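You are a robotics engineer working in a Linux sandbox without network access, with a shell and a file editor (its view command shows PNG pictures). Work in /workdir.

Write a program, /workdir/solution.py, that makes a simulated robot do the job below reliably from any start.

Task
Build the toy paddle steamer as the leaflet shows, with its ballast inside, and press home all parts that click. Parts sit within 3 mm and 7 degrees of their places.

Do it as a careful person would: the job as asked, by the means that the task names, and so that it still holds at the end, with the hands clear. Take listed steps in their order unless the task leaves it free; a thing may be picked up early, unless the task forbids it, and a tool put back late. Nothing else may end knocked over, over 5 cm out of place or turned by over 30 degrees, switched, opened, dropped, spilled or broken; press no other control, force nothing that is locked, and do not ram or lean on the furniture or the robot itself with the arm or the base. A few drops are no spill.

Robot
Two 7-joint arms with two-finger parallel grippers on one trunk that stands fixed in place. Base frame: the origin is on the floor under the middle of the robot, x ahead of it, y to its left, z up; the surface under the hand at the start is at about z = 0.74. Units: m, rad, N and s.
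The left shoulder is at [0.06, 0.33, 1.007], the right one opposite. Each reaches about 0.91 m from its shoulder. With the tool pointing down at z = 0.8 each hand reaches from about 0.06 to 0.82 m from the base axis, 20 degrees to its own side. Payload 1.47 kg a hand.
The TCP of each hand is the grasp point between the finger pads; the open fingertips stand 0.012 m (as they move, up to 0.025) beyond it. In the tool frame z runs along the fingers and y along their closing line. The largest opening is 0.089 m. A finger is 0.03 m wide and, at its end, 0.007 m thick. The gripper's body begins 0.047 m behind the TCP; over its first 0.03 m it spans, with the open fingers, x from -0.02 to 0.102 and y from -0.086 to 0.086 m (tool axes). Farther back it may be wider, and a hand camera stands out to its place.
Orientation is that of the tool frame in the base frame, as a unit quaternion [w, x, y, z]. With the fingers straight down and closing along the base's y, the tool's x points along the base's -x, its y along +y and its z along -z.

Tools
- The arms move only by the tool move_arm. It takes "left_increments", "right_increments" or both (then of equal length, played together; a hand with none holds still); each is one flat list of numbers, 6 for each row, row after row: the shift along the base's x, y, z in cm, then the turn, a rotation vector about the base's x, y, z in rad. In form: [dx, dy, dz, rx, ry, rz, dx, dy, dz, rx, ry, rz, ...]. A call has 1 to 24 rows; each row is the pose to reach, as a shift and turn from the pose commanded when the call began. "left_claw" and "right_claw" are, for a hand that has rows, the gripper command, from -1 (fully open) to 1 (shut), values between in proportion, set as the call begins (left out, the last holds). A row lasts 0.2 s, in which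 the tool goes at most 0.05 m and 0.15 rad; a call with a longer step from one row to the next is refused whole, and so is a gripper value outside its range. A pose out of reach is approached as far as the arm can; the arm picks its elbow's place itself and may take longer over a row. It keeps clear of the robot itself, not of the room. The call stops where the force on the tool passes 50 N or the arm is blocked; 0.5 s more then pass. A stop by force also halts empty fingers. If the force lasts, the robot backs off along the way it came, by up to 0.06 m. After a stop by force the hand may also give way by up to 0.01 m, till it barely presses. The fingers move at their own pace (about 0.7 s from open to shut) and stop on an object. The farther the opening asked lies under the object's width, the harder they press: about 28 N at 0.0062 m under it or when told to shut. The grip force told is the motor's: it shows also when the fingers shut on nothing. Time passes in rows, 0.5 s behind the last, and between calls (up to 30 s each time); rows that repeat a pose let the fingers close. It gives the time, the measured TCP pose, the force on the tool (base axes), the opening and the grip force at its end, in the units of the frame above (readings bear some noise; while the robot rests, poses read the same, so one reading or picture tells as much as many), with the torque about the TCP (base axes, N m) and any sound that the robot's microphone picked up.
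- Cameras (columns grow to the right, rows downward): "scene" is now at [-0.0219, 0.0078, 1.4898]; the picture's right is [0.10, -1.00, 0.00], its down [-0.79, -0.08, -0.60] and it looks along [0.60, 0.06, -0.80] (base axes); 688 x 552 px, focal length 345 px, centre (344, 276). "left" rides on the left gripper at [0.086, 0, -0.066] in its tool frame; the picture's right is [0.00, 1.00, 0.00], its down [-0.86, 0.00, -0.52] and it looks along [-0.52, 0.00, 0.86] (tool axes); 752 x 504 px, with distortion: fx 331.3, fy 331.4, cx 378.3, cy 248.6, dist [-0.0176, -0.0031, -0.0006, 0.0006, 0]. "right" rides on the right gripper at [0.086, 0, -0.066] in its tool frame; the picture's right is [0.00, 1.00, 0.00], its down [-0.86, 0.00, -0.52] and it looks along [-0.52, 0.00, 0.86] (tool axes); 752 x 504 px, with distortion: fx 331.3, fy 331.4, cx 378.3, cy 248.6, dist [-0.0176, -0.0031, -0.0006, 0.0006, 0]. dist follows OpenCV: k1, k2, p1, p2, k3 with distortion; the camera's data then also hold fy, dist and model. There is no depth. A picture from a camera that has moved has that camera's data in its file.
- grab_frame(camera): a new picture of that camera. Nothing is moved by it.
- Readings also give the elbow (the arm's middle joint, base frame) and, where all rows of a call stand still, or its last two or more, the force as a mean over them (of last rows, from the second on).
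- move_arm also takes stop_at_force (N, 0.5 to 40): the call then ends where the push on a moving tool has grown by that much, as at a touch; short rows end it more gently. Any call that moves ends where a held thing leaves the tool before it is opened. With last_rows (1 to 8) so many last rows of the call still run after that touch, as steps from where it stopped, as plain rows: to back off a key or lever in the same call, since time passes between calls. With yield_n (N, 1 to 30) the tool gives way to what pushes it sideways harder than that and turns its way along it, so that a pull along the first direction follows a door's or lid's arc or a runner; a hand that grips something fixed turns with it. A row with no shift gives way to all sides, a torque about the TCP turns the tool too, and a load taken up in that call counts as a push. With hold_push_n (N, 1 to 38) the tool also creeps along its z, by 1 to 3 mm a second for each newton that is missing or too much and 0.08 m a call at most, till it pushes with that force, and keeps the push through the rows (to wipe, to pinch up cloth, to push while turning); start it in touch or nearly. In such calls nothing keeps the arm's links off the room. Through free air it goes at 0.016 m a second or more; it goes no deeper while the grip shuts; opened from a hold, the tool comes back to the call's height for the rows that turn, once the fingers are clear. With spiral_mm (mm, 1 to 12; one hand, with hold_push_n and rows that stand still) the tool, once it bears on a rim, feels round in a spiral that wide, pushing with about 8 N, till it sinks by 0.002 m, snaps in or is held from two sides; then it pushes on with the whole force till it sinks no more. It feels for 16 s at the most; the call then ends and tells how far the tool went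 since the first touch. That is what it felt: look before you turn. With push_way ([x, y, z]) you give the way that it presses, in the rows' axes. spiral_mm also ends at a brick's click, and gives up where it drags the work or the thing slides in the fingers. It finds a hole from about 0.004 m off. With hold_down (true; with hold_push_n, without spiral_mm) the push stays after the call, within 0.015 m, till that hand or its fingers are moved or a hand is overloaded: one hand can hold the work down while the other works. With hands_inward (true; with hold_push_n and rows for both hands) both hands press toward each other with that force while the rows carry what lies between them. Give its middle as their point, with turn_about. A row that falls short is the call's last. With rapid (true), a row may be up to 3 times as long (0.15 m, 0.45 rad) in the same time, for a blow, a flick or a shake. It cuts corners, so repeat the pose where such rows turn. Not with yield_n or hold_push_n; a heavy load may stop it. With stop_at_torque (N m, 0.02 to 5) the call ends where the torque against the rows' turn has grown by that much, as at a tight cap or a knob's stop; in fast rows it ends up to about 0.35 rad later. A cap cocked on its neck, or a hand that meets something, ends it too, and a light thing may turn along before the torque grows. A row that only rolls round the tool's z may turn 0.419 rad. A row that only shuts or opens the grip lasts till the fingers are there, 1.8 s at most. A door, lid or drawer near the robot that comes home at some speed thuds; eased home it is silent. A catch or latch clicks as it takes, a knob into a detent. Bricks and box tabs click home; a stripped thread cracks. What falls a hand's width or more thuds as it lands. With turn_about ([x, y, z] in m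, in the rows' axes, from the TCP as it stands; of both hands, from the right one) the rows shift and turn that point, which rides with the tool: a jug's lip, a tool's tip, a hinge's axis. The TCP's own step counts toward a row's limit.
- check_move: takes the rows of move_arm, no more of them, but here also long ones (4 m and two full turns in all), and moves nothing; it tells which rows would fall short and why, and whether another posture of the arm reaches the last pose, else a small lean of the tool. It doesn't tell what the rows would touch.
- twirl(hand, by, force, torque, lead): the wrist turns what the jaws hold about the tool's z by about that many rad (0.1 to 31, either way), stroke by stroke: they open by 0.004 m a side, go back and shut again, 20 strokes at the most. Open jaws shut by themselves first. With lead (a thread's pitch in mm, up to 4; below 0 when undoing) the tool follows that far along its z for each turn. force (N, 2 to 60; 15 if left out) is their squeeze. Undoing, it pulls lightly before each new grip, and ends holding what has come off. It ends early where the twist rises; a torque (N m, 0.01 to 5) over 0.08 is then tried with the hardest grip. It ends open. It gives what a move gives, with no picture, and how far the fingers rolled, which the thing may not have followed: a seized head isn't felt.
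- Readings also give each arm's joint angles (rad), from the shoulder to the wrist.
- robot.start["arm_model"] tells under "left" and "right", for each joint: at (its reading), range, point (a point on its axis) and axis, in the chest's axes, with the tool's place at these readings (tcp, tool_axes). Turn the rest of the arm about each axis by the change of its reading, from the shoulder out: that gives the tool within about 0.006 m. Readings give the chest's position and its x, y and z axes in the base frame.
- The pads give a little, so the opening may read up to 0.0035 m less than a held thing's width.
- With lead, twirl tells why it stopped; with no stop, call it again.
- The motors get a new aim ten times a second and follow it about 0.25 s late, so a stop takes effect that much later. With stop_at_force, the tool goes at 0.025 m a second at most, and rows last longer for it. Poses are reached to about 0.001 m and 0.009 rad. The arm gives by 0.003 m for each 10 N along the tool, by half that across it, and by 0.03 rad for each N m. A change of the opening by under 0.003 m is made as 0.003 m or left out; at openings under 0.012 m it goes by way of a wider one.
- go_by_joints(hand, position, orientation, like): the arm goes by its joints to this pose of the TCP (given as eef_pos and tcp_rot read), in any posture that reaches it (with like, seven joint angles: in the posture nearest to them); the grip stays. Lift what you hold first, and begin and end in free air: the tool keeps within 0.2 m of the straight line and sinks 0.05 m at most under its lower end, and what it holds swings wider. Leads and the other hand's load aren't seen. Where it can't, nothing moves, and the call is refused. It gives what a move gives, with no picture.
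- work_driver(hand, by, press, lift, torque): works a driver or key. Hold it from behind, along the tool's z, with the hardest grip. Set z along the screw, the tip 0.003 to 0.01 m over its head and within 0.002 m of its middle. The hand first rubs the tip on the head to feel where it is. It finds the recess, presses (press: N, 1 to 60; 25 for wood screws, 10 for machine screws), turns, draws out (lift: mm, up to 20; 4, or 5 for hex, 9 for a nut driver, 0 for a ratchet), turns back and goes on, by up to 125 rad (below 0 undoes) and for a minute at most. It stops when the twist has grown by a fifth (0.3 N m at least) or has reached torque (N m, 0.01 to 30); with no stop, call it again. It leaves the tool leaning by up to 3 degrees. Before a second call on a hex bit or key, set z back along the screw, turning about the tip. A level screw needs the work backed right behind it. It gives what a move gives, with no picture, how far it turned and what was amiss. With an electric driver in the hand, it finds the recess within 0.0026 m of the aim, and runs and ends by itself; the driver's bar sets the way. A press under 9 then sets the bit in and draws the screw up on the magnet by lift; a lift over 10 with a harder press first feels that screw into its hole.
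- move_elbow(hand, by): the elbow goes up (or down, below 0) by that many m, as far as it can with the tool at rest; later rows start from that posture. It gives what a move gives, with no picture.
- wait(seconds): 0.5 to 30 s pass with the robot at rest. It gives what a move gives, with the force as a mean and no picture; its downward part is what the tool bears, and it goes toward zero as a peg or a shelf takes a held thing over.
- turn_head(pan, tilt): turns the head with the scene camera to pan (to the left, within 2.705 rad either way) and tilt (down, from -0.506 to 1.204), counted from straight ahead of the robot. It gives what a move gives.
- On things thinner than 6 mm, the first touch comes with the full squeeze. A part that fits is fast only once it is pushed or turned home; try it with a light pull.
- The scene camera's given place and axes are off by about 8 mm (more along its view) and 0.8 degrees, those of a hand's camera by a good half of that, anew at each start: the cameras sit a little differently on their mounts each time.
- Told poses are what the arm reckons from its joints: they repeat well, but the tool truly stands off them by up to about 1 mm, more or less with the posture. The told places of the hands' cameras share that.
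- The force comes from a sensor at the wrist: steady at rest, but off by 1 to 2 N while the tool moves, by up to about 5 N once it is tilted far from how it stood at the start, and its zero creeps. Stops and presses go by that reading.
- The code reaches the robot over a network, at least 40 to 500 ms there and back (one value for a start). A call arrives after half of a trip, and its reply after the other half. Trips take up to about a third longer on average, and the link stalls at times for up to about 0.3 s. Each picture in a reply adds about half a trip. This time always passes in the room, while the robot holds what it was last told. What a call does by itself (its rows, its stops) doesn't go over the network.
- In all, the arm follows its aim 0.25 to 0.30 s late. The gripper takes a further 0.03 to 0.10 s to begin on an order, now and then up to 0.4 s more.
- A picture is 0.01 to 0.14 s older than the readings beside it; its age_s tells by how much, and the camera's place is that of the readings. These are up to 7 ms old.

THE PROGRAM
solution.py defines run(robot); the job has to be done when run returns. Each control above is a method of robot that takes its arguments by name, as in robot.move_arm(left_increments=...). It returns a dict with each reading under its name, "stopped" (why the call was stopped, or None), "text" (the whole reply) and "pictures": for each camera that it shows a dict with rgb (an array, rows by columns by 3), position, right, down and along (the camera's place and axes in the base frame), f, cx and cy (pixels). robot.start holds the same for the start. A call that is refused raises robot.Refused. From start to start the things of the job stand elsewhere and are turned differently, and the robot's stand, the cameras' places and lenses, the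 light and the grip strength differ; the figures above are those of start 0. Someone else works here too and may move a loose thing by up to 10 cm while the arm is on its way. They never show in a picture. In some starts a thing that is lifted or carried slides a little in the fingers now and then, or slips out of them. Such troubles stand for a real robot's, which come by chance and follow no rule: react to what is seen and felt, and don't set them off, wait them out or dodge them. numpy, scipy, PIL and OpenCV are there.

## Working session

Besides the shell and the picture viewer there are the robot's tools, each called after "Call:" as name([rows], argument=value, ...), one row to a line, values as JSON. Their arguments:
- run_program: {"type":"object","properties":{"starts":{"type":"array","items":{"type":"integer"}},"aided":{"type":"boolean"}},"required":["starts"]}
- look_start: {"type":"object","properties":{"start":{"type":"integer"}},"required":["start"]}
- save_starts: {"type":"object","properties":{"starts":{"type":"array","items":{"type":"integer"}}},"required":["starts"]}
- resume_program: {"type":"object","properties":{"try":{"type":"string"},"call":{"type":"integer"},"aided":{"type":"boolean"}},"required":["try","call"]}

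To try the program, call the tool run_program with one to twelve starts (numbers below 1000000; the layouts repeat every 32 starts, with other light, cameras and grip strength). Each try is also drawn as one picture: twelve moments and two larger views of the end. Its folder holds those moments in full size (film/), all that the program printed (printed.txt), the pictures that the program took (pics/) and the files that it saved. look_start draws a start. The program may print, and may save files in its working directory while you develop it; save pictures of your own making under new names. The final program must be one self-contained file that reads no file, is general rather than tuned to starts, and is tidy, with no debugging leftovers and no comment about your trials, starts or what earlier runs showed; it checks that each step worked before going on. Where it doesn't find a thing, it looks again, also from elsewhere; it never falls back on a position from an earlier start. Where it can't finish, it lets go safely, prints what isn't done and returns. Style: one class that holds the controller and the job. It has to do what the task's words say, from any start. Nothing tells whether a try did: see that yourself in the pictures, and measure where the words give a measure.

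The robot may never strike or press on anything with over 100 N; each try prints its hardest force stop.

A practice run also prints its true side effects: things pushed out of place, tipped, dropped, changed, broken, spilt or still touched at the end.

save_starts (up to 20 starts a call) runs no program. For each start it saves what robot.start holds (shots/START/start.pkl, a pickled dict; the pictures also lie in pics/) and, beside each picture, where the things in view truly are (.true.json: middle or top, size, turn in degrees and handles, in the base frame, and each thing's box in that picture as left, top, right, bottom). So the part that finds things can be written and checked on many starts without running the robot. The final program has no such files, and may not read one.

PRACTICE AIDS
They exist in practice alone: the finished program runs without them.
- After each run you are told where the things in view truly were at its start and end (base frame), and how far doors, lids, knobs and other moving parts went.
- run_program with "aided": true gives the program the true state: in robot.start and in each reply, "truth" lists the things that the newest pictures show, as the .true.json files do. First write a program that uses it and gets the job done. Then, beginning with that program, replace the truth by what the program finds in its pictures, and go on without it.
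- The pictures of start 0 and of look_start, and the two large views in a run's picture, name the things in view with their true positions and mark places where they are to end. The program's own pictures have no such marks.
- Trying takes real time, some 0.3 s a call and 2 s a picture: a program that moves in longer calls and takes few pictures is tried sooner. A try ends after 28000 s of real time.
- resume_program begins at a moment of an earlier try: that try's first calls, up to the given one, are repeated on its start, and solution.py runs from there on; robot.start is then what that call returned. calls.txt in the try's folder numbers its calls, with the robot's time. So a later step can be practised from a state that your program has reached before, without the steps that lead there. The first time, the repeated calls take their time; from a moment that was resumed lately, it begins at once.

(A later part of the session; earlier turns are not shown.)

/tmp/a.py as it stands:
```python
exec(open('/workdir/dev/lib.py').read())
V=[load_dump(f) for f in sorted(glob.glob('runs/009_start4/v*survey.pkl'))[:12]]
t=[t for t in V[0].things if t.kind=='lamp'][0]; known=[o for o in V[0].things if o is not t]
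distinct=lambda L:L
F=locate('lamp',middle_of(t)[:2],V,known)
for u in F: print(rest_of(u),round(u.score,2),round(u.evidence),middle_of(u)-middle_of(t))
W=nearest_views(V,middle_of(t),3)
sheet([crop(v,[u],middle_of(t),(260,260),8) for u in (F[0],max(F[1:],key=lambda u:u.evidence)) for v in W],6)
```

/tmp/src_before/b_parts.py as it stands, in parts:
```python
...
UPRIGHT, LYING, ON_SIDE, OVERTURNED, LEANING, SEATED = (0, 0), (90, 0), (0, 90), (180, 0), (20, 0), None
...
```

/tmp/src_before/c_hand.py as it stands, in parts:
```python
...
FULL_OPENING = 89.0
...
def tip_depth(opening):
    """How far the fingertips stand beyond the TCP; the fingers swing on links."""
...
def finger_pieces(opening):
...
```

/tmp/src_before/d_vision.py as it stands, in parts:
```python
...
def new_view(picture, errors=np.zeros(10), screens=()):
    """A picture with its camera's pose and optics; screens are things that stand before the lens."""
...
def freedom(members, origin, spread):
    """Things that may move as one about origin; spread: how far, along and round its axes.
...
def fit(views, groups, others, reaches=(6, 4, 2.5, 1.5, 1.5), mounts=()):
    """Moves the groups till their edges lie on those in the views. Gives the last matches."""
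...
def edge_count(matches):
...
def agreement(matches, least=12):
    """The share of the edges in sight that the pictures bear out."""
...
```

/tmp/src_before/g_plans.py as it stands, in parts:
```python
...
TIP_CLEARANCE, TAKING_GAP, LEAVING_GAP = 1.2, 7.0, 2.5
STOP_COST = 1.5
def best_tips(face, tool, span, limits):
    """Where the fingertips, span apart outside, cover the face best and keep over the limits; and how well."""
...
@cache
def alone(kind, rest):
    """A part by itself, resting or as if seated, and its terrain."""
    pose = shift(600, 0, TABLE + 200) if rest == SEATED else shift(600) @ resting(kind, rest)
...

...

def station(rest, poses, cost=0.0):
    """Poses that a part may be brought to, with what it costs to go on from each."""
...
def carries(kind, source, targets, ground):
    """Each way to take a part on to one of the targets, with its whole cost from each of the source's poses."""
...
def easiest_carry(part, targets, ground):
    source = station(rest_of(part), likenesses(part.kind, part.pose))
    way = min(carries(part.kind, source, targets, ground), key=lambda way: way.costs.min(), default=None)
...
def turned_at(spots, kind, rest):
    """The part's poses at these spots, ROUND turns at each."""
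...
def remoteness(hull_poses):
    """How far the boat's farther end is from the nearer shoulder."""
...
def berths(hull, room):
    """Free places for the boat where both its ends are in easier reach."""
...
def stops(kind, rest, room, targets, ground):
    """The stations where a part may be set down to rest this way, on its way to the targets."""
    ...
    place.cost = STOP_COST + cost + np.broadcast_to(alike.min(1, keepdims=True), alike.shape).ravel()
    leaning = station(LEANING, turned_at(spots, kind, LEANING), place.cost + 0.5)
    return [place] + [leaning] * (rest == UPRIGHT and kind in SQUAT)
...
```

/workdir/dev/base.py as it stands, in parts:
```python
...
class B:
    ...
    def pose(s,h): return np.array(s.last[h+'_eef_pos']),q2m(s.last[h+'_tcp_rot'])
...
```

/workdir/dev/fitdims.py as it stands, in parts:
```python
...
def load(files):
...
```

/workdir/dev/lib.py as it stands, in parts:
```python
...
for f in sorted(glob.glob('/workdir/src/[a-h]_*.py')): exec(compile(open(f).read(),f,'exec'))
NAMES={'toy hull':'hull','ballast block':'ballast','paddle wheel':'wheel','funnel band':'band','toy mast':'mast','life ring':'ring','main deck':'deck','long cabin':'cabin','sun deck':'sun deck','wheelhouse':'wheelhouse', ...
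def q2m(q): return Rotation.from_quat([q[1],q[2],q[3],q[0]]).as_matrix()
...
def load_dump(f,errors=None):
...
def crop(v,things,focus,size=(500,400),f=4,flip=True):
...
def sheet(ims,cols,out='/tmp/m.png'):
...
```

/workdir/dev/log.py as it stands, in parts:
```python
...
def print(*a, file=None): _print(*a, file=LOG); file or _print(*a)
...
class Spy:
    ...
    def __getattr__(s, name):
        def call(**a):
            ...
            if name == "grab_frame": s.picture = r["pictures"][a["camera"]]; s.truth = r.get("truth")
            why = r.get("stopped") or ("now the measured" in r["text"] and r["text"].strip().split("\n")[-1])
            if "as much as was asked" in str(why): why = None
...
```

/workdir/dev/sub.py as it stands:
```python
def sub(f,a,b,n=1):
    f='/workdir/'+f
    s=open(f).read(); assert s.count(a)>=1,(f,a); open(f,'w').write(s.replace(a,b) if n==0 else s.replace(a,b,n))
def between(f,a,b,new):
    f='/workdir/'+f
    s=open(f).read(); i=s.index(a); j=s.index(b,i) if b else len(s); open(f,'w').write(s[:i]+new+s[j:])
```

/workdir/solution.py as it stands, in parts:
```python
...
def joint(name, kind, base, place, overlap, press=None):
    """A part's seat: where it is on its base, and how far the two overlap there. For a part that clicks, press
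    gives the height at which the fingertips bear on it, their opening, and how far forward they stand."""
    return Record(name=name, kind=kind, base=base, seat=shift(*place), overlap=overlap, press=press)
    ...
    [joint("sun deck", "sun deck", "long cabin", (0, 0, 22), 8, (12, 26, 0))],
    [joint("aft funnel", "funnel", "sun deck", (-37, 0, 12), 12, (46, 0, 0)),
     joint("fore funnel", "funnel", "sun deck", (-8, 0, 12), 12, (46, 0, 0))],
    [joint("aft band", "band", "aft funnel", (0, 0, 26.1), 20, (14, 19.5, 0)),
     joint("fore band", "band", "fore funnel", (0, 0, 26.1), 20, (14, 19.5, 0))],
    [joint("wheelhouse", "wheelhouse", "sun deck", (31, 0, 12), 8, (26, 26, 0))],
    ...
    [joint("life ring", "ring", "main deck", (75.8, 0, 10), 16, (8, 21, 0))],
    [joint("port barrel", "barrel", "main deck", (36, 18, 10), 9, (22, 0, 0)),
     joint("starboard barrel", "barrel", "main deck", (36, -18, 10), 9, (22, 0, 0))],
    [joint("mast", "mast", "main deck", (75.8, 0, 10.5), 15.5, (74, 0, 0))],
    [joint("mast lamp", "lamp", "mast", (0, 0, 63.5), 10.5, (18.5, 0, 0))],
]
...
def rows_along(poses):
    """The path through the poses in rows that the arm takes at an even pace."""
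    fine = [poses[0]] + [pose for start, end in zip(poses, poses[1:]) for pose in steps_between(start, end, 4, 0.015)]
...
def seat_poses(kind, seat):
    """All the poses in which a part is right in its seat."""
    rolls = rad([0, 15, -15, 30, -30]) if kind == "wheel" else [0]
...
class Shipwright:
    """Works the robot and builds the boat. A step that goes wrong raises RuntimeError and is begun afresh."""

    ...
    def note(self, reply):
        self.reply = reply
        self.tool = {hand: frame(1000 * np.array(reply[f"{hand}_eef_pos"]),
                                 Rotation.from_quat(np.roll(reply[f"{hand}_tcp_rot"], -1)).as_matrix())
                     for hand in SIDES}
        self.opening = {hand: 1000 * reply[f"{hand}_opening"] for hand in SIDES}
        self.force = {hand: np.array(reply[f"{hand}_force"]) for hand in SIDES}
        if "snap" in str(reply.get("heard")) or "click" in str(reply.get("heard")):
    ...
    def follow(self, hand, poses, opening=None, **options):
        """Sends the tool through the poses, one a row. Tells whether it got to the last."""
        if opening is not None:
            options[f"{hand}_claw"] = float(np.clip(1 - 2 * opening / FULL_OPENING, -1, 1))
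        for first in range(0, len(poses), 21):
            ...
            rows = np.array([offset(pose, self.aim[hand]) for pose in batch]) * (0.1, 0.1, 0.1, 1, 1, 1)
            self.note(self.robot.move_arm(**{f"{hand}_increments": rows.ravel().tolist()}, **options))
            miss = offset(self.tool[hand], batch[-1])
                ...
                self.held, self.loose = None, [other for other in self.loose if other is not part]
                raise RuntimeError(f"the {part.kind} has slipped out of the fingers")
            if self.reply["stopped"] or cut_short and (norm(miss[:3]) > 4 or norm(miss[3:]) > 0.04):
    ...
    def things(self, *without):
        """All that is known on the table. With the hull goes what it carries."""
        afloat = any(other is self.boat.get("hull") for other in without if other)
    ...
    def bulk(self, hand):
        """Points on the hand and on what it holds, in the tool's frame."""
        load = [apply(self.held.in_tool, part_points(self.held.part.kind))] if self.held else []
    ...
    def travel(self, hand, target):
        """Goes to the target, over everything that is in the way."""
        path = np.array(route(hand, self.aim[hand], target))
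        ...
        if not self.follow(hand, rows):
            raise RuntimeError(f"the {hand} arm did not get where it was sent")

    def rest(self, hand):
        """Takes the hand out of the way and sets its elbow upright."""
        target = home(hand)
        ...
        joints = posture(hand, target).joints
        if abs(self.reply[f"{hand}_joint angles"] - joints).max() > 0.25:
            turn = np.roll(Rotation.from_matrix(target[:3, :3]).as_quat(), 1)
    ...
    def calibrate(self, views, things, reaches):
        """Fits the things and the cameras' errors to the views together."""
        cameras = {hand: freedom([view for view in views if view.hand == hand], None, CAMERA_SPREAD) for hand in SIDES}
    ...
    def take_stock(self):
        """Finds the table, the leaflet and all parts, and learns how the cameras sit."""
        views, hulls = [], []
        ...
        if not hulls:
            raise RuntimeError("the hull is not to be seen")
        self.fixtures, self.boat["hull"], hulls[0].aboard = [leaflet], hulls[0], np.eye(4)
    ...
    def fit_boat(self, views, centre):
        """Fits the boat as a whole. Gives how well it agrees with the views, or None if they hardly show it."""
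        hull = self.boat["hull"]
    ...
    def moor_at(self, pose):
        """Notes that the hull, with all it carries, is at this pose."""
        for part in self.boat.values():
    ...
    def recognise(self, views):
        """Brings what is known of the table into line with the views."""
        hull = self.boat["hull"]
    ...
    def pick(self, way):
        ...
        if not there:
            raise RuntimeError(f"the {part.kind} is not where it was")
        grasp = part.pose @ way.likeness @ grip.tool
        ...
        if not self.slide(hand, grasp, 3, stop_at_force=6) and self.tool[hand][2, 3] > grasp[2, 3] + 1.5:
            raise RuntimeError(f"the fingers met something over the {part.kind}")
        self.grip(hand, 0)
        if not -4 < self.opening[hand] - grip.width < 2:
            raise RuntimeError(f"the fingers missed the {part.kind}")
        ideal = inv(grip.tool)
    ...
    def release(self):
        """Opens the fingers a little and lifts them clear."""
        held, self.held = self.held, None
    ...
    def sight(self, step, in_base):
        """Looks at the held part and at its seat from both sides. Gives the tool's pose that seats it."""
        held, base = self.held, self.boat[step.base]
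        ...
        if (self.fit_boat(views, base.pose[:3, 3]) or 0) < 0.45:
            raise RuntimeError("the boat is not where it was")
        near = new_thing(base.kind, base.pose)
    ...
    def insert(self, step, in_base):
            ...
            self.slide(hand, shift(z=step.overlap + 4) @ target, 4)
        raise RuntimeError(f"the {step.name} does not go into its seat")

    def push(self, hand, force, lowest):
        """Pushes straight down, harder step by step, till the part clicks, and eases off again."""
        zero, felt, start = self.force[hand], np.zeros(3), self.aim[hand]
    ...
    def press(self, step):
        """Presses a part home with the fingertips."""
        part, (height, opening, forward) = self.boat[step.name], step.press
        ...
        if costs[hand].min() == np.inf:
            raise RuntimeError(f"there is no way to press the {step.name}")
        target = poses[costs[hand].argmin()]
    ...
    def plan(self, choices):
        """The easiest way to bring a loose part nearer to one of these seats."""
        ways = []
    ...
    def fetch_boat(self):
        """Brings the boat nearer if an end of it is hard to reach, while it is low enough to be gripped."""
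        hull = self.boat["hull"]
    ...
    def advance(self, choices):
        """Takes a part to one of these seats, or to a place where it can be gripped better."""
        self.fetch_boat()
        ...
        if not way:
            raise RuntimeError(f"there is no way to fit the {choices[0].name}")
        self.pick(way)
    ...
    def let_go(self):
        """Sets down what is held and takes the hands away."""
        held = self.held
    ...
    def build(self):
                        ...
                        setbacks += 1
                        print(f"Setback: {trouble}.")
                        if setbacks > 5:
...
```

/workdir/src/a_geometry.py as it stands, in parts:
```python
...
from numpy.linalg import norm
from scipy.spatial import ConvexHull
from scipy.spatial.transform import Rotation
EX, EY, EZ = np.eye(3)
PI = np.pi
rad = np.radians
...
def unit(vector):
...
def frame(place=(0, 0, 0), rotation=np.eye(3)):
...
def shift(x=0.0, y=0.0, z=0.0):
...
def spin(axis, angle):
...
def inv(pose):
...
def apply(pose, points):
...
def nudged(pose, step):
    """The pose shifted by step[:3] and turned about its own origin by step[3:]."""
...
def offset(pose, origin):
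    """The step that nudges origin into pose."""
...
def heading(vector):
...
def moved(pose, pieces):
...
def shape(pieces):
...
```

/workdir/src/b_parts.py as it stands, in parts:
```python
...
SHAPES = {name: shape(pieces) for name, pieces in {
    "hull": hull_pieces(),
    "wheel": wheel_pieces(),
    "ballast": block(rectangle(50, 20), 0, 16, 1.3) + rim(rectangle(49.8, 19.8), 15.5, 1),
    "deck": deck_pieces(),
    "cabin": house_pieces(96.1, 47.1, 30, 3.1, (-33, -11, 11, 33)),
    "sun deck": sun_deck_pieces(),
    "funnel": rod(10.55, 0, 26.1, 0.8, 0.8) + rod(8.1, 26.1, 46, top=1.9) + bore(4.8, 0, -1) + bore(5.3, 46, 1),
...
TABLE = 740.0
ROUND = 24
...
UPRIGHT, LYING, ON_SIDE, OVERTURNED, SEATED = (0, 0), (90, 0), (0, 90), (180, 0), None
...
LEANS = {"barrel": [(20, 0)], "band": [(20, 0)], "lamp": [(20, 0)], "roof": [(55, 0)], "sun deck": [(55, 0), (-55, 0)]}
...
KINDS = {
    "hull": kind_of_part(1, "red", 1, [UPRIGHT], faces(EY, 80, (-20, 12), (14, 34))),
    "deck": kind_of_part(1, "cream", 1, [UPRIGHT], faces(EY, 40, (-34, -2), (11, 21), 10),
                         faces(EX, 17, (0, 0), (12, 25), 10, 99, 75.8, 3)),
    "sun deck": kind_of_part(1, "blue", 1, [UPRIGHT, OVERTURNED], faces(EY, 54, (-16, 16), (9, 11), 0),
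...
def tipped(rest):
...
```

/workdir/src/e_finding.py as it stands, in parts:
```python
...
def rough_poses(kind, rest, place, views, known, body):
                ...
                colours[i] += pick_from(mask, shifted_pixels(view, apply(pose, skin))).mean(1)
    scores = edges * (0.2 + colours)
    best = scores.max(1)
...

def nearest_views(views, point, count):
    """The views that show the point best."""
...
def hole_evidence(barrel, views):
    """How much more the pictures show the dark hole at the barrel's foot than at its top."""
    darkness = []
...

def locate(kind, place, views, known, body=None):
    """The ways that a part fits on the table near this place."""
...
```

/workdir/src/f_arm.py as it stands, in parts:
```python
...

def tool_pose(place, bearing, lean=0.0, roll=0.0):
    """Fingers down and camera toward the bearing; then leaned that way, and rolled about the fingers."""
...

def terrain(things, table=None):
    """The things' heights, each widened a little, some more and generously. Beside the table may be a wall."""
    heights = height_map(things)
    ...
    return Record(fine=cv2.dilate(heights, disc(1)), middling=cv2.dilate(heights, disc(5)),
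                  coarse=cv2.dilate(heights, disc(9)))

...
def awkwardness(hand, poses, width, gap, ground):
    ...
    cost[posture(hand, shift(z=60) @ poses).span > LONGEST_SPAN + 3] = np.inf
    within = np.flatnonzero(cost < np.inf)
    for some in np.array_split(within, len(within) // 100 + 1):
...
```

View /tmp/m.png

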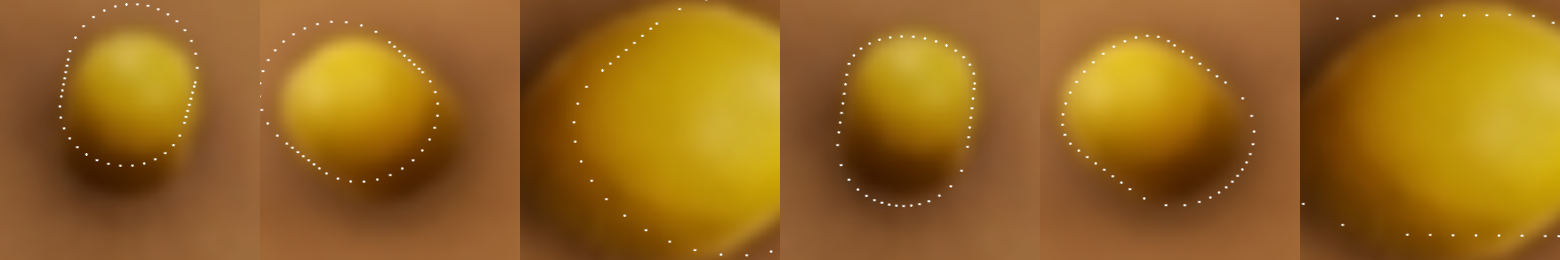

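```bash
cd /workdir; python - <<'E'
exec(open('dev/sub.py').read())
between('src/e_finding.py','    scores = edges * (0.2 + colours)','def nearest_views','''    scores = (edges * (0.2 + colours)).reshape(len(poses), 17, 17)
    peaks = np.argwhere((scores == maximum_filter(scores, 3, mode="wrap")) & (scores > 0.5 * scores.max()))
    return [shift(*shifts[17 * i + j]) @ poses[k] for k, i, j in sorted(peaks, key=lambda peak: -scores[tuple(peak)])[:5]]


''')
sub('src/a_geometry.py','from scipy.spatial import ConvexHull','from scipy.ndimage import maximum_filter\nfrom scipy.spatial import ConvexHull')
E
sed -i 's/^F=locate/t.pose=settled("lamp",t.pose); print(t.pose[2]); F=locate/' /tmp/a.py; cat >> /tmp/a.py <<'E'
m=fit(W,[play(t)],known,(4,3,2,1.5)); print(agreement(m),[ (round(agreement([a]),2),len(a.points)) for a in m],[round(norm(v.pose[:3,3]-middle_of(t))) for v in W])
sheet([crop(v,[u],middle_of(t),(260,260),6) for u in (t,max(F[1:],key=lambda u:u.evidence)) for v in W],6)
E
python /tmp/a.py
```

```text
[ -1.    -0.    -0.   747.73]
(0, 0) 0.36 1 [-5.49 -2.61  1.52]
(0, 0) 0.86 70 [-1.98 -0.73  1.52]
(90, 0) 0.73 47 [ 0.71  0.26 -0.  ]
(90, 0) 0.36 1 [-9.55 -2.58 -0.  ]
(90, 0) 0.6 31 [ 0.62 -1.49 -0.  ]
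(90, 0) 0.65 37 [-1.44 -0.58 -0.  ]
(90, 0) 0.46 14 [-3.33  0.13 -0.  ]
0.7068241 [(np.float32(0.81), 46), (np.float32(0.82), 46), (np.float32(0.49), 46)] [335, 351, 265]
```

View /tmp/m.png

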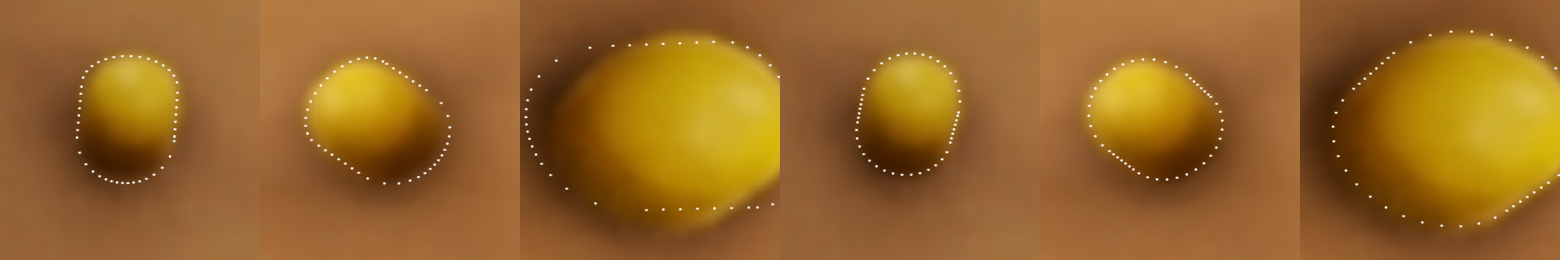

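```bash
cd /workdir; cat > dev/t_perch.py <<'E'
exec(open('/workdir/dev/lib.py').read())
def table_of(d): return pickle.load(open(sorted(glob.glob(d+'/state*.pkl'))[0],'rb'))['table']
ims=[]
def test(d,calls,kind,idx=0,truth=True):
    V=[load_dump(glob.glob(f'{d}/v{n:04d}_*.pkl')[0]) for n in calls]
    T=[t for t in V[-1].things if t.kind==kind]; t=T[idx] if len(T)>idx and truth else None
    known=[o for o in V[-1].things if o is not t]; t0=time.time()
    G=glimpses(kind,V,table_of(d),known,3); t1=time.time()
    if not G: print(d,kind,'no glimpse'); return
    g=min(G,key=lambda g:norm(g-middle_of(t))) if t else G[0]
    F=locate_perched(kind,g,V,known); u=F[0]
    print(d[5:],kind,[tuple((x-middle_of(t or u)).round().astype(int).tolist()) for x in G],f'{u.score:.2f}',rest_of(u),(middle_of(u)-middle_of(t)).round(1) if t else middle_of(u).round(),t and rest_of(t),round(t1-t0),round(time.time()-t1),flush=True)
    ims.extend(crop(v,[u],middle_of(u),(260,260),max(1,round(110/u.shape.extent))) for v in V[:2])
if sys.argv[1]=='a':
    test('runs/008_start7',(126,129,134,137),'deck',truth=False)
    test('runs/008_start7',(126,129),'deck',truth=False)
    test('runs/009_start2',(440,443),'roof')
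    test('runs/009_start2',(440,443),'ring')
    test('runs/009_start2',(440,443),'barrel')
    test('runs/009_start1',(62,65),'ballast')
    for k in ('band','wheelhouse','lamp','funnel','wheel','roof'): test('runs/009_start1',(45,47,49,51)[:0] or [int(f.split('/v')[1][:4]) for f in sorted(glob.glob('runs/009_start1/v*survey.pkl'))[12:]],k)
    sheet(ims,6)
E
python dev/t_perch.py a
```

```text
008_start7 deck [(-11, -5, -21)] 0.76 (0, -32) [715. 246. 769.] None 0 8
008_start7 deck [(-24, -5, -21)] 0.82 (0, -32) [716. 246. 769.] None 0 4
009_start2 roof [(0, 0, 0), (-18, 42, 60)] 0.84 (180, 0) [ 0.1  0.1 -0.1] (0, 0) 0 2
009_start2 ring [(1, 1, 4)] 0.88 (0, 0) [ 0.   0.  -0.1] (0, 0) 0 3
009_start2 barrel [(-2, -2, -1), (211, 160, 35), (220, 216, -1)] 0.74 (90, 0) [-0.2 -0.1 -0.5] (90, 0) 0 2
009_start1 ballast [(72, -67, 34), (410, -192, 10), (31, -265, 10)] 0.78 (-23, -17) [ 62.4 -49.7  29.3] (0, 90) 0 2
009_start1 band [(101, 551, 25), (-12, 265, 1), (111, 591, 1)] 0.35 (-16, 0) [-12.1 262.8 -10.6] (0, 0) 0 5
009_start1 wheelhouse [(1, -4, -5), (17, 35, -5), (-21, -57, 43)] 0.95 (0, 0) [-0.8 -2.4  1. ] (0, 0) 0 4
009_start1 lamp [(-5, -3, -1), (254, 382, -1), (241, 346, 23)] 0.63 (23, 0) [-1.3 -0.9 -1.4] (0, 0) 0 3
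009_start1 funnel [(133, 516, 10)] 0.08 (71, 0) [139.4 515.5   5.3] (90, 0) 0 4
009_start1 wheel [(-10, 11, -2)] 0.32 (16, 13) [-3.2  4.   4.5] (0, 0) 0 6
009_start1 roof [(2, -6, 0), (-11, 40, 24)] 0.68 (-11, -2) [ 3.7 -9.  -1.8] (0, 0) 0 3Traceback (most recent call last):
  File "/workdir/dev/t_perch.py", line 22, in <module>
    sheet(ims,6)
    ~~~~~^^^^^^^
  File "<string>", line 44, in sheet
    return _nx.concatenate(arrs, 1, dtype=dtype, casting=casting)
           ~~~~~~~~~~~~~~~^^^^^^^^^^^^^^^^^^^^^^^^^^^^^^^^^^^^^^^
ValueError: all the input array dimensions except for the concatenation axis must match exactly, but along dimension 0, the array at index 0 has size 0 and the array at index 1 has size 260
```

View /tmp/m.png

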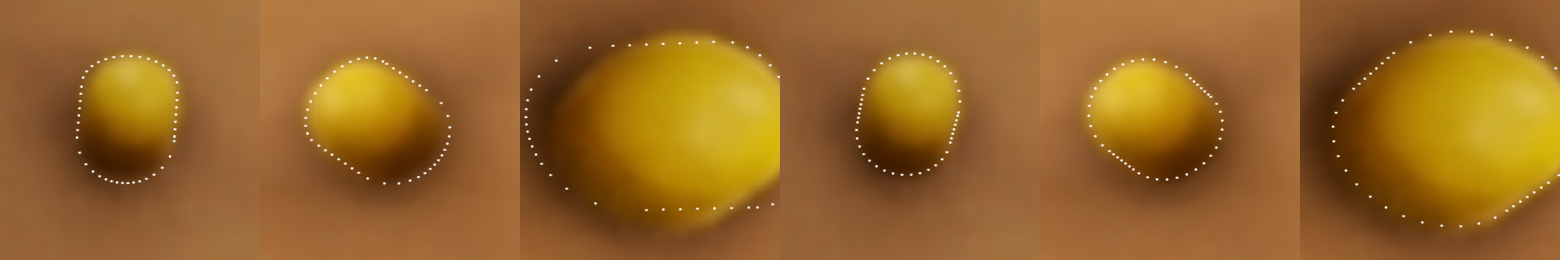

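```bash
cd /workdir; python - <<'E'
exec(open('dev/sub.py').read())
# ---- arm
sub('src/f_arm.py','def tool_pose(','''def within_reach(hand, pose):
    """The pose, brought toward the shoulder as far as the arm needs."""
    for _ in range(3):
        arm = posture(hand, pose)
        pose = shift(*min(0, LONGEST_SPAN - arm.span) * unit((arm.wrist - shoulder(hand)) * (1, 1, 0))) @ pose
    return pose


def tool_pose(''')
sub('src/f_arm.py','''def terrain(things, table=None):
    """The things' heights, each widened a little, some more and generously. Beside the table may be a wall."""''','''def terrain(things, table=None, shunned=()):
    """The things' heights, each widened a little, some more and generously. Beside the table may be a wall.
    The shunned poses of the tool are those at which something went wrong."""''')
sub('src/f_arm.py','coarse=cv2.dilate(heights, disc(9)))','coarse=cv2.dilate(heights, disc(9)), shunned=shunned)')
sub('src/f_arm.py','''    within = np.flatnonzero(cost < np.inf)''','''    for pose in ground.shunned:
        cost += (norm(poses[:, :3, 3] - pose[:3, 3], axis=1) < 12) & (norm((poses - pose)[:, :3, :3], axis=(1, 2)) < 0.6)
    within = np.flatnonzero(cost < np.inf)''')
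# ---- plans
between('src/g_plans.py','@cache\ndef alone','def station','''@cache
def alone(kind, up, aloft):
    """A part by itself, this way up on the table or in the air, and its terrain."""
    pose = settled(kind, frame((600, 0, 0), Rotation.align_vectors([EZ], [up])[0].as_matrix()))
    pose = shift(z=200 * aloft) @ pose
    return pose, terrain([new_thing(kind, pose)])


@cache
def grips(kind, start, end):
    """The ways to hold a part from one rest to another or to its seat. Each has the tool's pose in the part's
    frame, and the way from which the fingers come: from above, or square to the faces where these slant."""
    ways, ups = [], [tipped(rest or UPRIGHT)[2, :3] for rest in (start, end)]
    rolls = (0, 10, -10, 16, -16) if start == end == LYING and KINDS[kind].folds == ROUND else (0,)
    for pair, roll, angle in product(KINDS[kind].pairs, rolls, range(-180, 180, 10)):
        limits = [(up, (SHAPES[kind].corners @ up).min()) for up in ups[:1 if end == SEATED else 2]]
        if end == SEATED or min(up[2] for up in ups) > 0.7:
            limits.append((EZ, pair.floor + pair.sunk * (end == SEATED)))
        tool = spin(EZ, rad(roll)) @ spin(pair.axis, rad(angle)) @ frame(rotation=np.c_[np.cross(EZ, pair.axis), pair.axis, -EZ])
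        slant, rise = abs(ups[0] @ pair.axis), unit(ups[0] - (ups[0] @ pair.axis) * pair.axis)
        if max(tool[:3, 2] @ up for up in ups) > -0.1 or slant > 0.8 or abs(ups[1] @ pair.axis) > 0.2:
            continue
        gap, leaving_gap = (5, 5) if roll else (min(TAKING_GAP, (FULL_OPENING - pair.width) / 2), LEAVING_GAP)
        tips, hold = best_tips(pair.points, tool, pair.width + 2 * gap + 14, limits)
        cost = pair.penalty + 4 * (1.15 - hold) + 20 * max(0, 0.25 - hold) + 2 * slant
        ends = [(alone(kind, tuple(rise.round(3)), slant > 0.01), gap),
                (alone(kind, tuple(ups[1].round(3)), end == SEATED), leaving_gap)]
        for turn in (0, PI) if hold > 0.12 else ():
            grip = shift(*(tips - tool[:3, 2] * tip_depth(pair.width))) @ tool @ spin(EZ, turn)
            if all(crowding(pose @ grip, pair.width, room, ground)[0] < np.inf for (pose, ground), room in ends):
                ways.append(Record(tool=grip, rise=rise, width=pair.width, gap=gap, leaving_gap=leaving_gap, cost=cost))
    return ways


''')
sub('src/g_plans.py','source = station(rest_of(part), likenesses(part.kind, part.pose))','''rest = rest_of(part)
    source = station(rest, likenesses(part.kind, part.pose) if rest in KINDS[part.kind].rests else [part.pose])''')
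between('src/g_plans.py','    leaning = station(LEANING','','''    leans = LEANS.get(kind, []) if rest == UPRIGHT else []
    return [place] + [station(lean, turned_at(spots, kind, lean), place.cost + 0.5) for lean in leans]


def plan_carry(part, seats, ground, room):
    """The first carry of the easiest way to a seat, which may lead by stops on the table for a new grip."""
    kind, seat, places = part.kind, station(SEATED, seats), []
    rests = [rest for rest in KINDS[kind].rests if rest != OVERTURNED and not in_holder(kind, tipped(rest))]
    rests = rests[:1] if rest_of(part) == UPRIGHT else rests
    least = min(grip.cost for grip in grips(kind, UPRIGHT, SEATED))
    for count in range(1, 5):
        way = easiest_carry(part, places + [seat] * (not part.perched), ground)
        if count == 4 or way and way.cost < (count + 1 + part.perched) * (least + STOP_COST):
            return way
        places = [place for rest in rests for place in stops(kind, rest, room, [seat] + places, ground)]
''')
E
cat > src/h_job.py <<'E'


# ---------------------------------------------------------------- the job

def joint(name, kind, base, place, overlap, press=None):
    """A part's seat: where it is on its base, and how far the two overlap there. For a part that clicks, press
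    tells where the fingertips bear on it: their height, how far forward, their opening and their turn."""
    return Record(name=name, kind=kind, base=base, seat=shift(*place), overlap=overlap, press=press)


# The leaflet's steps after the hull, in their order.
STEPS = [
    [joint("ballast", "ballast", "hull", (-16, 0, 3), 7)],
    [joint("paddle wheel", "wheel", "hull", (-140, 0, 29.7), 13)],
    [joint("main deck", "deck", "hull", (0, 0, 28.3), 7, (22, -18, 20, 0))],
    [joint("long cabin", "cabin", "main deck", (-46.2, 0, 10.2), 12, (30, 0, 44, 0.52))],
    [joint("sun deck", "sun deck", "long cabin", (0, 0, 22.2), 8, (12, 0, 26, 0))],
    [joint("aft funnel", "funnel", "sun deck", (-37, 0, 12), 12, (46, 0, 0, 0)),
     joint("fore funnel", "funnel", "sun deck", (-8, 0, 12), 12, (46, 0, 0, 0))],
    [joint("aft band", "band", "aft funnel", (0, 0, 26.1), 20),
     joint("fore band", "band", "fore funnel", (0, 0, 26.1), 20)],
    [joint("wheelhouse", "wheelhouse", "sun deck", (31, 0, 12), 8, (26, 0, 24, 0.45))],
    [joint("roof", "roof", "wheelhouse", (0, 0, 20), 6, (15, 0, 0, 0))],
    [joint("life ring", "ring", "main deck", (75.8, 0, 10), 16)],
    [joint("port barrel", "barrel", "main deck", (36, 18, 10), 9, (22, 0, 0, 0)),
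     joint("starboard barrel", "barrel", "main deck", (36, -18, 10), 9, (22, 0, 0, 0))],
    [joint("mast", "mast", "main deck", (75.8, 0, 10.5), 15.5)],
    [joint("mast lamp", "lamp", "mast", (0, 0, 63.5), 10.5, (18.5, 0, 0, 0))],
]
JOINTS = sum(STEPS, [])
# Views of the table for the left hand, mirrored for the right: x, y, distance, lean, roll.
SURVEY = [(420, 420, 330, 0.1, 0), (690, 440, 320, 0.55, 0), (720, 120, 320, 0.62, 0),
          (600, 40, 300, 0.25, 1.6), (450, 80, 330, 0.1, 0), (600, 40, 300, 0.3, -1.6)]
SECOND_SURVEY = [(450, 380, 280, 0.1, 1.2), (680, 380, 280, 0.5, -1.0), (760, 150, 260, 0.7, 0.6), (480, 130, 280, 0.1, -1.2)]
CAMERA_SPREAD = (5, 5, 5, 0.007, 0.007, 0.007, 0.006, 1.5, 1.5, 0.001)
EASY_REACH = 700
LIGHT_PUSH, PUSH_IN_GRIP, PUSH_BY_TIPS = 6, 25, 47
MOST_CARRIES, MOST_SETBACKS = 8, 6


def home(hand):
    place = np.array([480, 470 * SIDES[hand], 1030])
    return tool_pose(place, heading(place - shoulder(hand)))


def steps_between(start, end, length, turn=0.13):
    step = offset(end, start)
    count = int(max(norm(step[:3]) / length, norm(step[3:]) / turn)) + 1
    return [nudged(start, step * k / count) for k in range(1, count + 1)]


def rows_along(poses):
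    """The path through the poses in rows that the arm takes at an even pace."""
    fine = [poses[0]] + [pose for start, end in zip(poses, poses[1:]) for pose in steps_between(start, end, 4, 0.015)]
    steps = np.array([offset(end, start) for start, end in zip(fine, fine[1:])])
    laps = np.cumsum(np.maximum(norm(steps[:, :3], axis=1) / 32, norm(steps[:, 3:], axis=1) / 0.12)).astype(int)
    return [fine[i + 1] for i in np.flatnonzero(np.diff(laps))] + [poses[-1]]


@cache
def finger_shape(opening):
    return shape(finger_pieces(opening))


def seat_poses(kind, seat):
    """All the poses in which a part is right in its seat."""
    rolls = rad([0, 15, -15, 30, -30]) if kind == "wheel" else [0]
    return [pose @ spin(EY, roll) for pose in likenesses(kind, seat) for roll in rolls]


def best_fit(kind, pose, views, others, guesses):
    """Fits a part from several guesses: an origin, a step from the pose in its axes, a spread and a doubt.
    Gives the fit that agrees best, less its doubt."""
    found = []
    for origin, step, spread, doubt in guesses:
        part = new_thing(kind, origin @ nudged(np.eye(4), np.array(step, float)) @ inv(origin) @ pose)
        reaches = (6, 4, 3, 2, 1.5, 1.5) if doubt else (4, 3, 2, 1.5, 1.5)
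        part.score = agreement(fit(views, [freedom([part], origin, spread)], others, reaches))
        found.append((part.score - doubt, part))
    return max(found, key=lambda entry: entry[0])[1]


class Shipwright:
    """Works the robot and builds the boat. A step that goes wrong raises RuntimeError and is begun afresh."""

    def __init__(self, robot):
        self.robot, self.clicked = robot, False
        self.note(robot.start)
        self.aim = dict(self.tool)
        self.errors = {hand: np.zeros(10) for hand in SIDES}
        self.table, self.fixtures, self.loose, self.boat = None, [], [], {}
        self.stocked, self.adrift, self.fast = False, False, set()
        self.held, self.focus, self.venture, self.shunned = None, None, None, []

    # ------------------------------------------------------------ moving

    def note(self, reply):
        self.reply = reply
        self.tool = {hand: frame(1000 * np.array(reply[f"{hand}_eef_pos"]),
                                 Rotation.from_quat(np.roll(reply[f"{hand}_tcp_rot"], -1)).as_matrix())
                     for hand in SIDES}
        self.opening = {hand: 1000 * reply[f"{hand}_opening"] for hand in SIDES}
        self.force = {hand: np.array(reply[f"{hand}_force"]) for hand in SIDES}
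        self.touched = bool(reply.get("stopped")) and "held thing" not in reply["stopped"]
        self.clicked |= any(sound in str(reply.get("heard")) for sound in ("snap", "click"))

    def follow(self, hand, poses, opening=None, pressing=False, **options):
        """Sends the tool through the poses, one a row. Tells whether it got to the last."""
        if opening is not None:
            options[f"{hand}_claw"] = float(np.clip(1 - 2 * opening / FULL_OPENING, -1, 1))
        for first in range(0, len(poses), 21):
            batch = poses[first:first + 21]
            rows = np.array([offset(pose, self.aim[hand]) for pose in batch]) * (0.1, 0.1, 0.1, 1, 1, 1)
            self.note(self.robot.move_arm(**{f"{hand}_increments": rows.ravel().tolist()}, **options))
            miss = offset(self.tool[hand], batch[-1])
            astray = self.reply["stopped"] or not pressing and (norm(miss[:3]) > 2 or norm(miss[3:]) > 0.03)
            if astray or "now the measured" in self.reply["text"]:
                self.aim[hand] = self.tool[hand]
            else:
                self.aim[hand] = nudged(batch[-1], 0.25 * miss * (not pressing))
            if self.held and self.opening[self.held.hand] < self.held.grip.width - 4.5:
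                part = self.held.part
                self.focus = apply(self.tool[hand] @ self.held.in_tool, part.shape.middle)
                self.held, self.venture = None, None
                self.forget(part)
                raise RuntimeError(f"the {part.kind} has slipped out of the fingers")
            if astray:
                return False
        return True

    def slide(self, hand, target, pace=30.0, **options):
        """Goes straight to the target, pace mm a row, unless it touches something. Tells whether it got there."""
        for _ in range(3):
            arrived = self.follow(hand, steps_between(self.aim[hand], target, pace), **options)
            if arrived or self.touched:
                break
        return arrived

    def grip(self, hand, opening):
        self.follow(hand, [self.aim[hand]] * 2, opening)

    def things(self, *without):
        """All that is known on the table. With the hull goes what it carries."""
        afloat = any(other is self.boat.get("hull") for other in without if other)
        return [thing for thing in (*self.fixtures, *self.loose, *(() if afloat else self.boat.values()))
                if not any(thing is other for other in without)]

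    def forget(self, part):
        self.loose = [other for other in self.loose if other is not part]

    def bulk(self, hand):
        """Points on the hand and on what it holds, in the tool's frame."""
        load = [apply(self.held.in_tool, part_points(self.held.part.kind))] if self.held else []
        return np.vstack([finger_points(2 * round(self.opening[hand] / 2)), BODY_POINTS, *load])

    def ground(self):
        return terrain(self.things(self.held and self.held.part))

    def travel(self, hand, target):
        """Goes to the target, over everything that is in the way."""
        for _ in range(4):
            path = np.array(route(hand, self.aim[hand], target))
            points = np.concatenate([placed(path, self.bulk(hand)), links(hand, path)], 1)
            lift = np.maximum(0, 16 - headroom(self.ground().coarse, points))
            needed = path[:, 2, 3] + lift
            beside = np.clip(np.arange(len(path)) + [[-1], [1]], 0, len(path) - 1)
            needed = np.maximum(needed, (needed * (lift > 0))[beside].max(0))
            heights = np.minimum(np.maximum.accumulate(needed), np.maximum.accumulate(needed[::-1])[::-1])
            high = [shift(z=height - pose[2, 3]) @ pose for height, pose in zip(heights, path)]
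            if self.follow(hand, rows_along([path[0], high[0]]) + rows_along(high) + rows_along([high[-1], target])):
                return
            if self.touched:
                break
        raise RuntimeError(f"the {hand} arm did not get where it was sent")

    def rest(self, hand):
        """Takes the hand out of the way and sets its elbow upright."""
        target = home(hand)
        if norm(offset(self.aim[hand], target)) > 5:
            self.travel(hand, target)
        joints = posture(hand, target).joints
        if abs(self.reply[f"{hand}_joint angles"] - joints).max() > 0.25:
            turn = np.roll(Rotation.from_matrix(target[:3, :3]).as_quat(), 1)
            self.note(self.robot.go_by_joints(hand=hand, position=(target[:3, 3] / 1000).tolist(),
                                              orientation=turn.tolist(), like=joints.tolist()))
            self.aim[hand] = self.tool[hand]

    def rest_both(self):
        for hand in sorted(SIDES, key=lambda hand: self.tool[hand][2, 3]):
            self.rest(hand)

    # ------------------------------------------------------------ looking

    def look(self, hand):
        picture = self.robot.grab_frame(camera=hand)["pictures"][hand]
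        fingers = Record(shape=finger_shape(round(self.opening[hand])), pose=self.tool[hand])
        view = new_view(picture, self.errors[hand], [fingers])
        view.hand, view.tool = hand, self.tool[hand]
        return view

    def survey(self, plan):
        views = []
        for hand, side in SIDES.items():
            self.rest_both()
            self.grip(hand, FULL_OPENING)
            for x, y, distance, lean, roll in plan:
                self.travel(hand, viewing_pose(hand, np.array([x, side * y, TABLE]), distance, lean, side * roll))
                views.append(self.look(hand))
        return views

    def look_round(self, point, distance, hand=None, sides=(1, 0, -1)):
        """Pictures of the point from several sides."""
        hand, views = hand or min(SIDES, key=lambda hand: norm(point - shoulder(hand))), []
        self.rest_both()
        self.grip(hand, FULL_OPENING)
        ground = terrain(self.things(), self.table)
        for side in sides:
            choices = list(product((0, 30, 60, 100), np.arange(0, 0.9, 0.1), (1.3, 0.7)))
            poses = np.array([viewing_pose(hand, point, distance + more, lean, side * roll) for more, lean, roll in choices])
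            cost = awkwardness(hand, shift(z=-15) @ poses, FULL_OPENING, 0, ground) + np.array(choices) @ (0.03, 0.3, -1)
            if cost.min() < np.inf:
                self.travel(hand, poses[cost.argmin()])
                views.append(self.look(hand))
        return views

    def calibrate(self, views, things, reaches):
        """Fits the things and the cameras' errors to the views together."""
        cameras = {hand: freedom([view for view in views if view.hand == hand], None, CAMERA_SPREAD) for hand in SIDES}
        for hand, camera in cameras.items():
            camera.step = self.errors[hand]
        fit(views, [play(thing) for thing in things], things, reaches, cameras.values())
        self.errors = {hand: camera.step for hand, camera in cameras.items()}

    def missing(self):
        counts = {kind: KINDS[kind].count - sum(thing.kind == kind for thing in self.things()) for kind in KINDS}
        return {kind: count for kind, count in counts.items() if count > 0}

    def take_stock(self):
        """Finds the table, the leaflet and all parts, and learns how the cameras sit."""
        views, hulls, self.loose = [], [], []
        for plan in (SURVEY, SECOND_SURVEY):
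            if not hulls:
                views += self.survey(plan)
                self.table, leaflet = find_table(views)
                reddest = sorted(views, key=lambda view: -tinted(view, "red").sum())[:5]
                hulls = distinct(sum((find("hull", [view], self.table, [leaflet], 1, 0.35) for view in reddest), []))
        if not hulls:
            raise RuntimeError("the hull is not to be seen")
        hull = max(hulls, key=lambda hull: hull.evidence)
        self.fixtures, self.boat["hull"], hull.aboard = [leaflet], hull, np.eye(4)
        self.calibrate(views, [hull], (16, 16, 12, 9, 6, 4, 2.5))
        self.spot(views)
        self.calibrate(views, [hull, *self.loose], (8, 6, 4, 4, 2.5, 1.5))
        for hand in SIDES:
            views += self.look_round(middle_of(hull), 160, hand, (1, -1))
        self.calibrate(views, [hull, *self.loose], (8, 6, 4, 2.5, 2.5, 1.5, 1.5, 1.5))
        self.table, self.fixtures[0] = find_table(views)
        self.loose = []
        self.spot(views)
        self.stocked = True
        self.search(views)

    def admit(self, part, views):
        """Adds a part that was found to the loose ones."""
        if part.kind == "barrel" and hole_evidence(part, views) < 0:
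            turn_over(part)
        if in_holder(part.kind, part.pose):
            self.fixtures[1:] = [new_thing("holder", shift(*part.pose[:2, 3], TABLE))]
        self.loose.append(part)

    def spot(self, views):
        """Adds the missing parts that the views show on the table."""
        self.fixtures[1:] = []
        for kind, count in self.missing().items():
            for part in find(kind, views, self.table, self.things(), count):
                self.admit(part, views)

    def refit(self, part, views):
        """Fits a part that should still be where it was. Gives how well it does, or None if the views hardly show it."""
        seen = new_thing(part.kind, part.pose, perched=part.perched)
        views, others = nearest_views(views, middle_of(part), 3), self.things(part)
        matches = fit(views, [play(seen, 3, 0.5)], others, (9, 6, 4, 2.5, 1.5, 1.5))
        if edge_count(matches) < 0.05 * len(part.shape.core):
            return None
        rate(seen, matches, views, others)
        if seen.score > 0.45:
            part.pose, part.score = seen.pose if part.perched else settled(part.kind, seen.pose), seen.score
        return seen.score

    def fit_boat(self, views, centre):
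        """Fits the boat as a whole. Gives how well it agrees with the views, or None if they hardly show it."""
        hull = self.boat["hull"]
        level = shift(*hull.pose[:2, 3], TABLE) @ spin(EZ, heading(hull.pose[:3, 0]))
        seen = [new_thing(part.kind, level @ part.aboard) for part in self.boat.values()]
        whole = freedom([part for part in seen if part.kind != "wheel"], shift(*centre), (5, 5, 0.7, 0.003, 0.003, 0.05))
        matches = fit(views, [whole], seen + self.things(hull, self.held and self.held.part), (12, 8, 5, 3, 2, 1.5))
        if edge_count(matches) < 60:
            return None
        if agreement(matches) > 0.45:
            self.moor_at(seen[0].pose)
        return agreement(matches)

    def moor_at(self, pose):
        """Notes that the hull, with all it carries, is at this pose."""
        for part in self.boat.values():
            part.pose = pose @ part.aboard

    def recognise(self, views):
        """Brings what is known of the table into line with the views."""
        hull = self.boat["hull"]
        score = self.fit_boat(views, middle_of(hull))
        if score is None and self.adrift or score is not None and score < 0.68:
            body = shape(sum((moved(part.aboard, part.shape.pieces) for part in self.boat.values() if part.kind != "wheel"), []))
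            fits = [(score or 0, hull.pose)]
            for found in find("hull", views, self.table, self.fixtures, 1, 0.3, body):
                self.moor_at(found.pose)
                fits.append((self.fit_boat(views, middle_of(hull)) or 0, hull.pose))
            score, pose = max(fits, key=lambda entry: entry[0])
            self.moor_at(pose)
        self.adrift = self.adrift if score is None else score < 0.45
        for part in self.loose:
            near = [view for view in views if norm(view.pose[:3, 3] - middle_of(part)) < 450]
            if (score := self.refit(part, near)) is not None and score < 0.35:
                self.forget(part)

    def examine(self, kind, point):
        """Looks closely at a point where a missing part may be."""
        views, known = self.look_round(point, 190 + SHAPES[kind].extent / 2), self.things()
        found = [part for part in locate(kind, point[:2], views, known) if fits_among(part, known)]
        if len(views) > 1 and not any(part.score > 0.78 for part in found):
            found += [part for part in locate_perched(kind, point, views, known) if fits_among(part, known)]
        for part in distinct(found)[:1]:
            if part.score > 0.45:
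                self.admit(part, views)

    def search(self, views):
        """Looks for what is missing: closely where the views hint at it, then over the whole table."""
        tried = []
        for plan in (SURVEY, SECOND_SURVEY, None):
            for kind, count in {} if self.adrift else self.missing().items():
                points = [middle_of(part) for part in find(kind, views, self.table, self.things(), count, 0.55)]
                for point in points + glimpses(kind, views, self.table, self.things(), 3):
                    if kind in self.missing() and all(other != kind or norm(point - place) > 15 for other, place in tried):
                        tried.append((kind, point))
                        self.examine(kind, point)
            if plan and (self.adrift or self.missing()):
                views = self.survey(plan)
                self.recognise(views)
        if self.adrift:
            raise RuntimeError("the boat is not to be seen")

    def sits(self, step, views):
        """Whether the views show the part in its seat."""
        part = self.boat[step.name]
        self.fit_boat(views, part.pose[:3, 3])
        origin, free = frame(middle_of(part), part.pose[:3, :3]), part.kind == "wheel"
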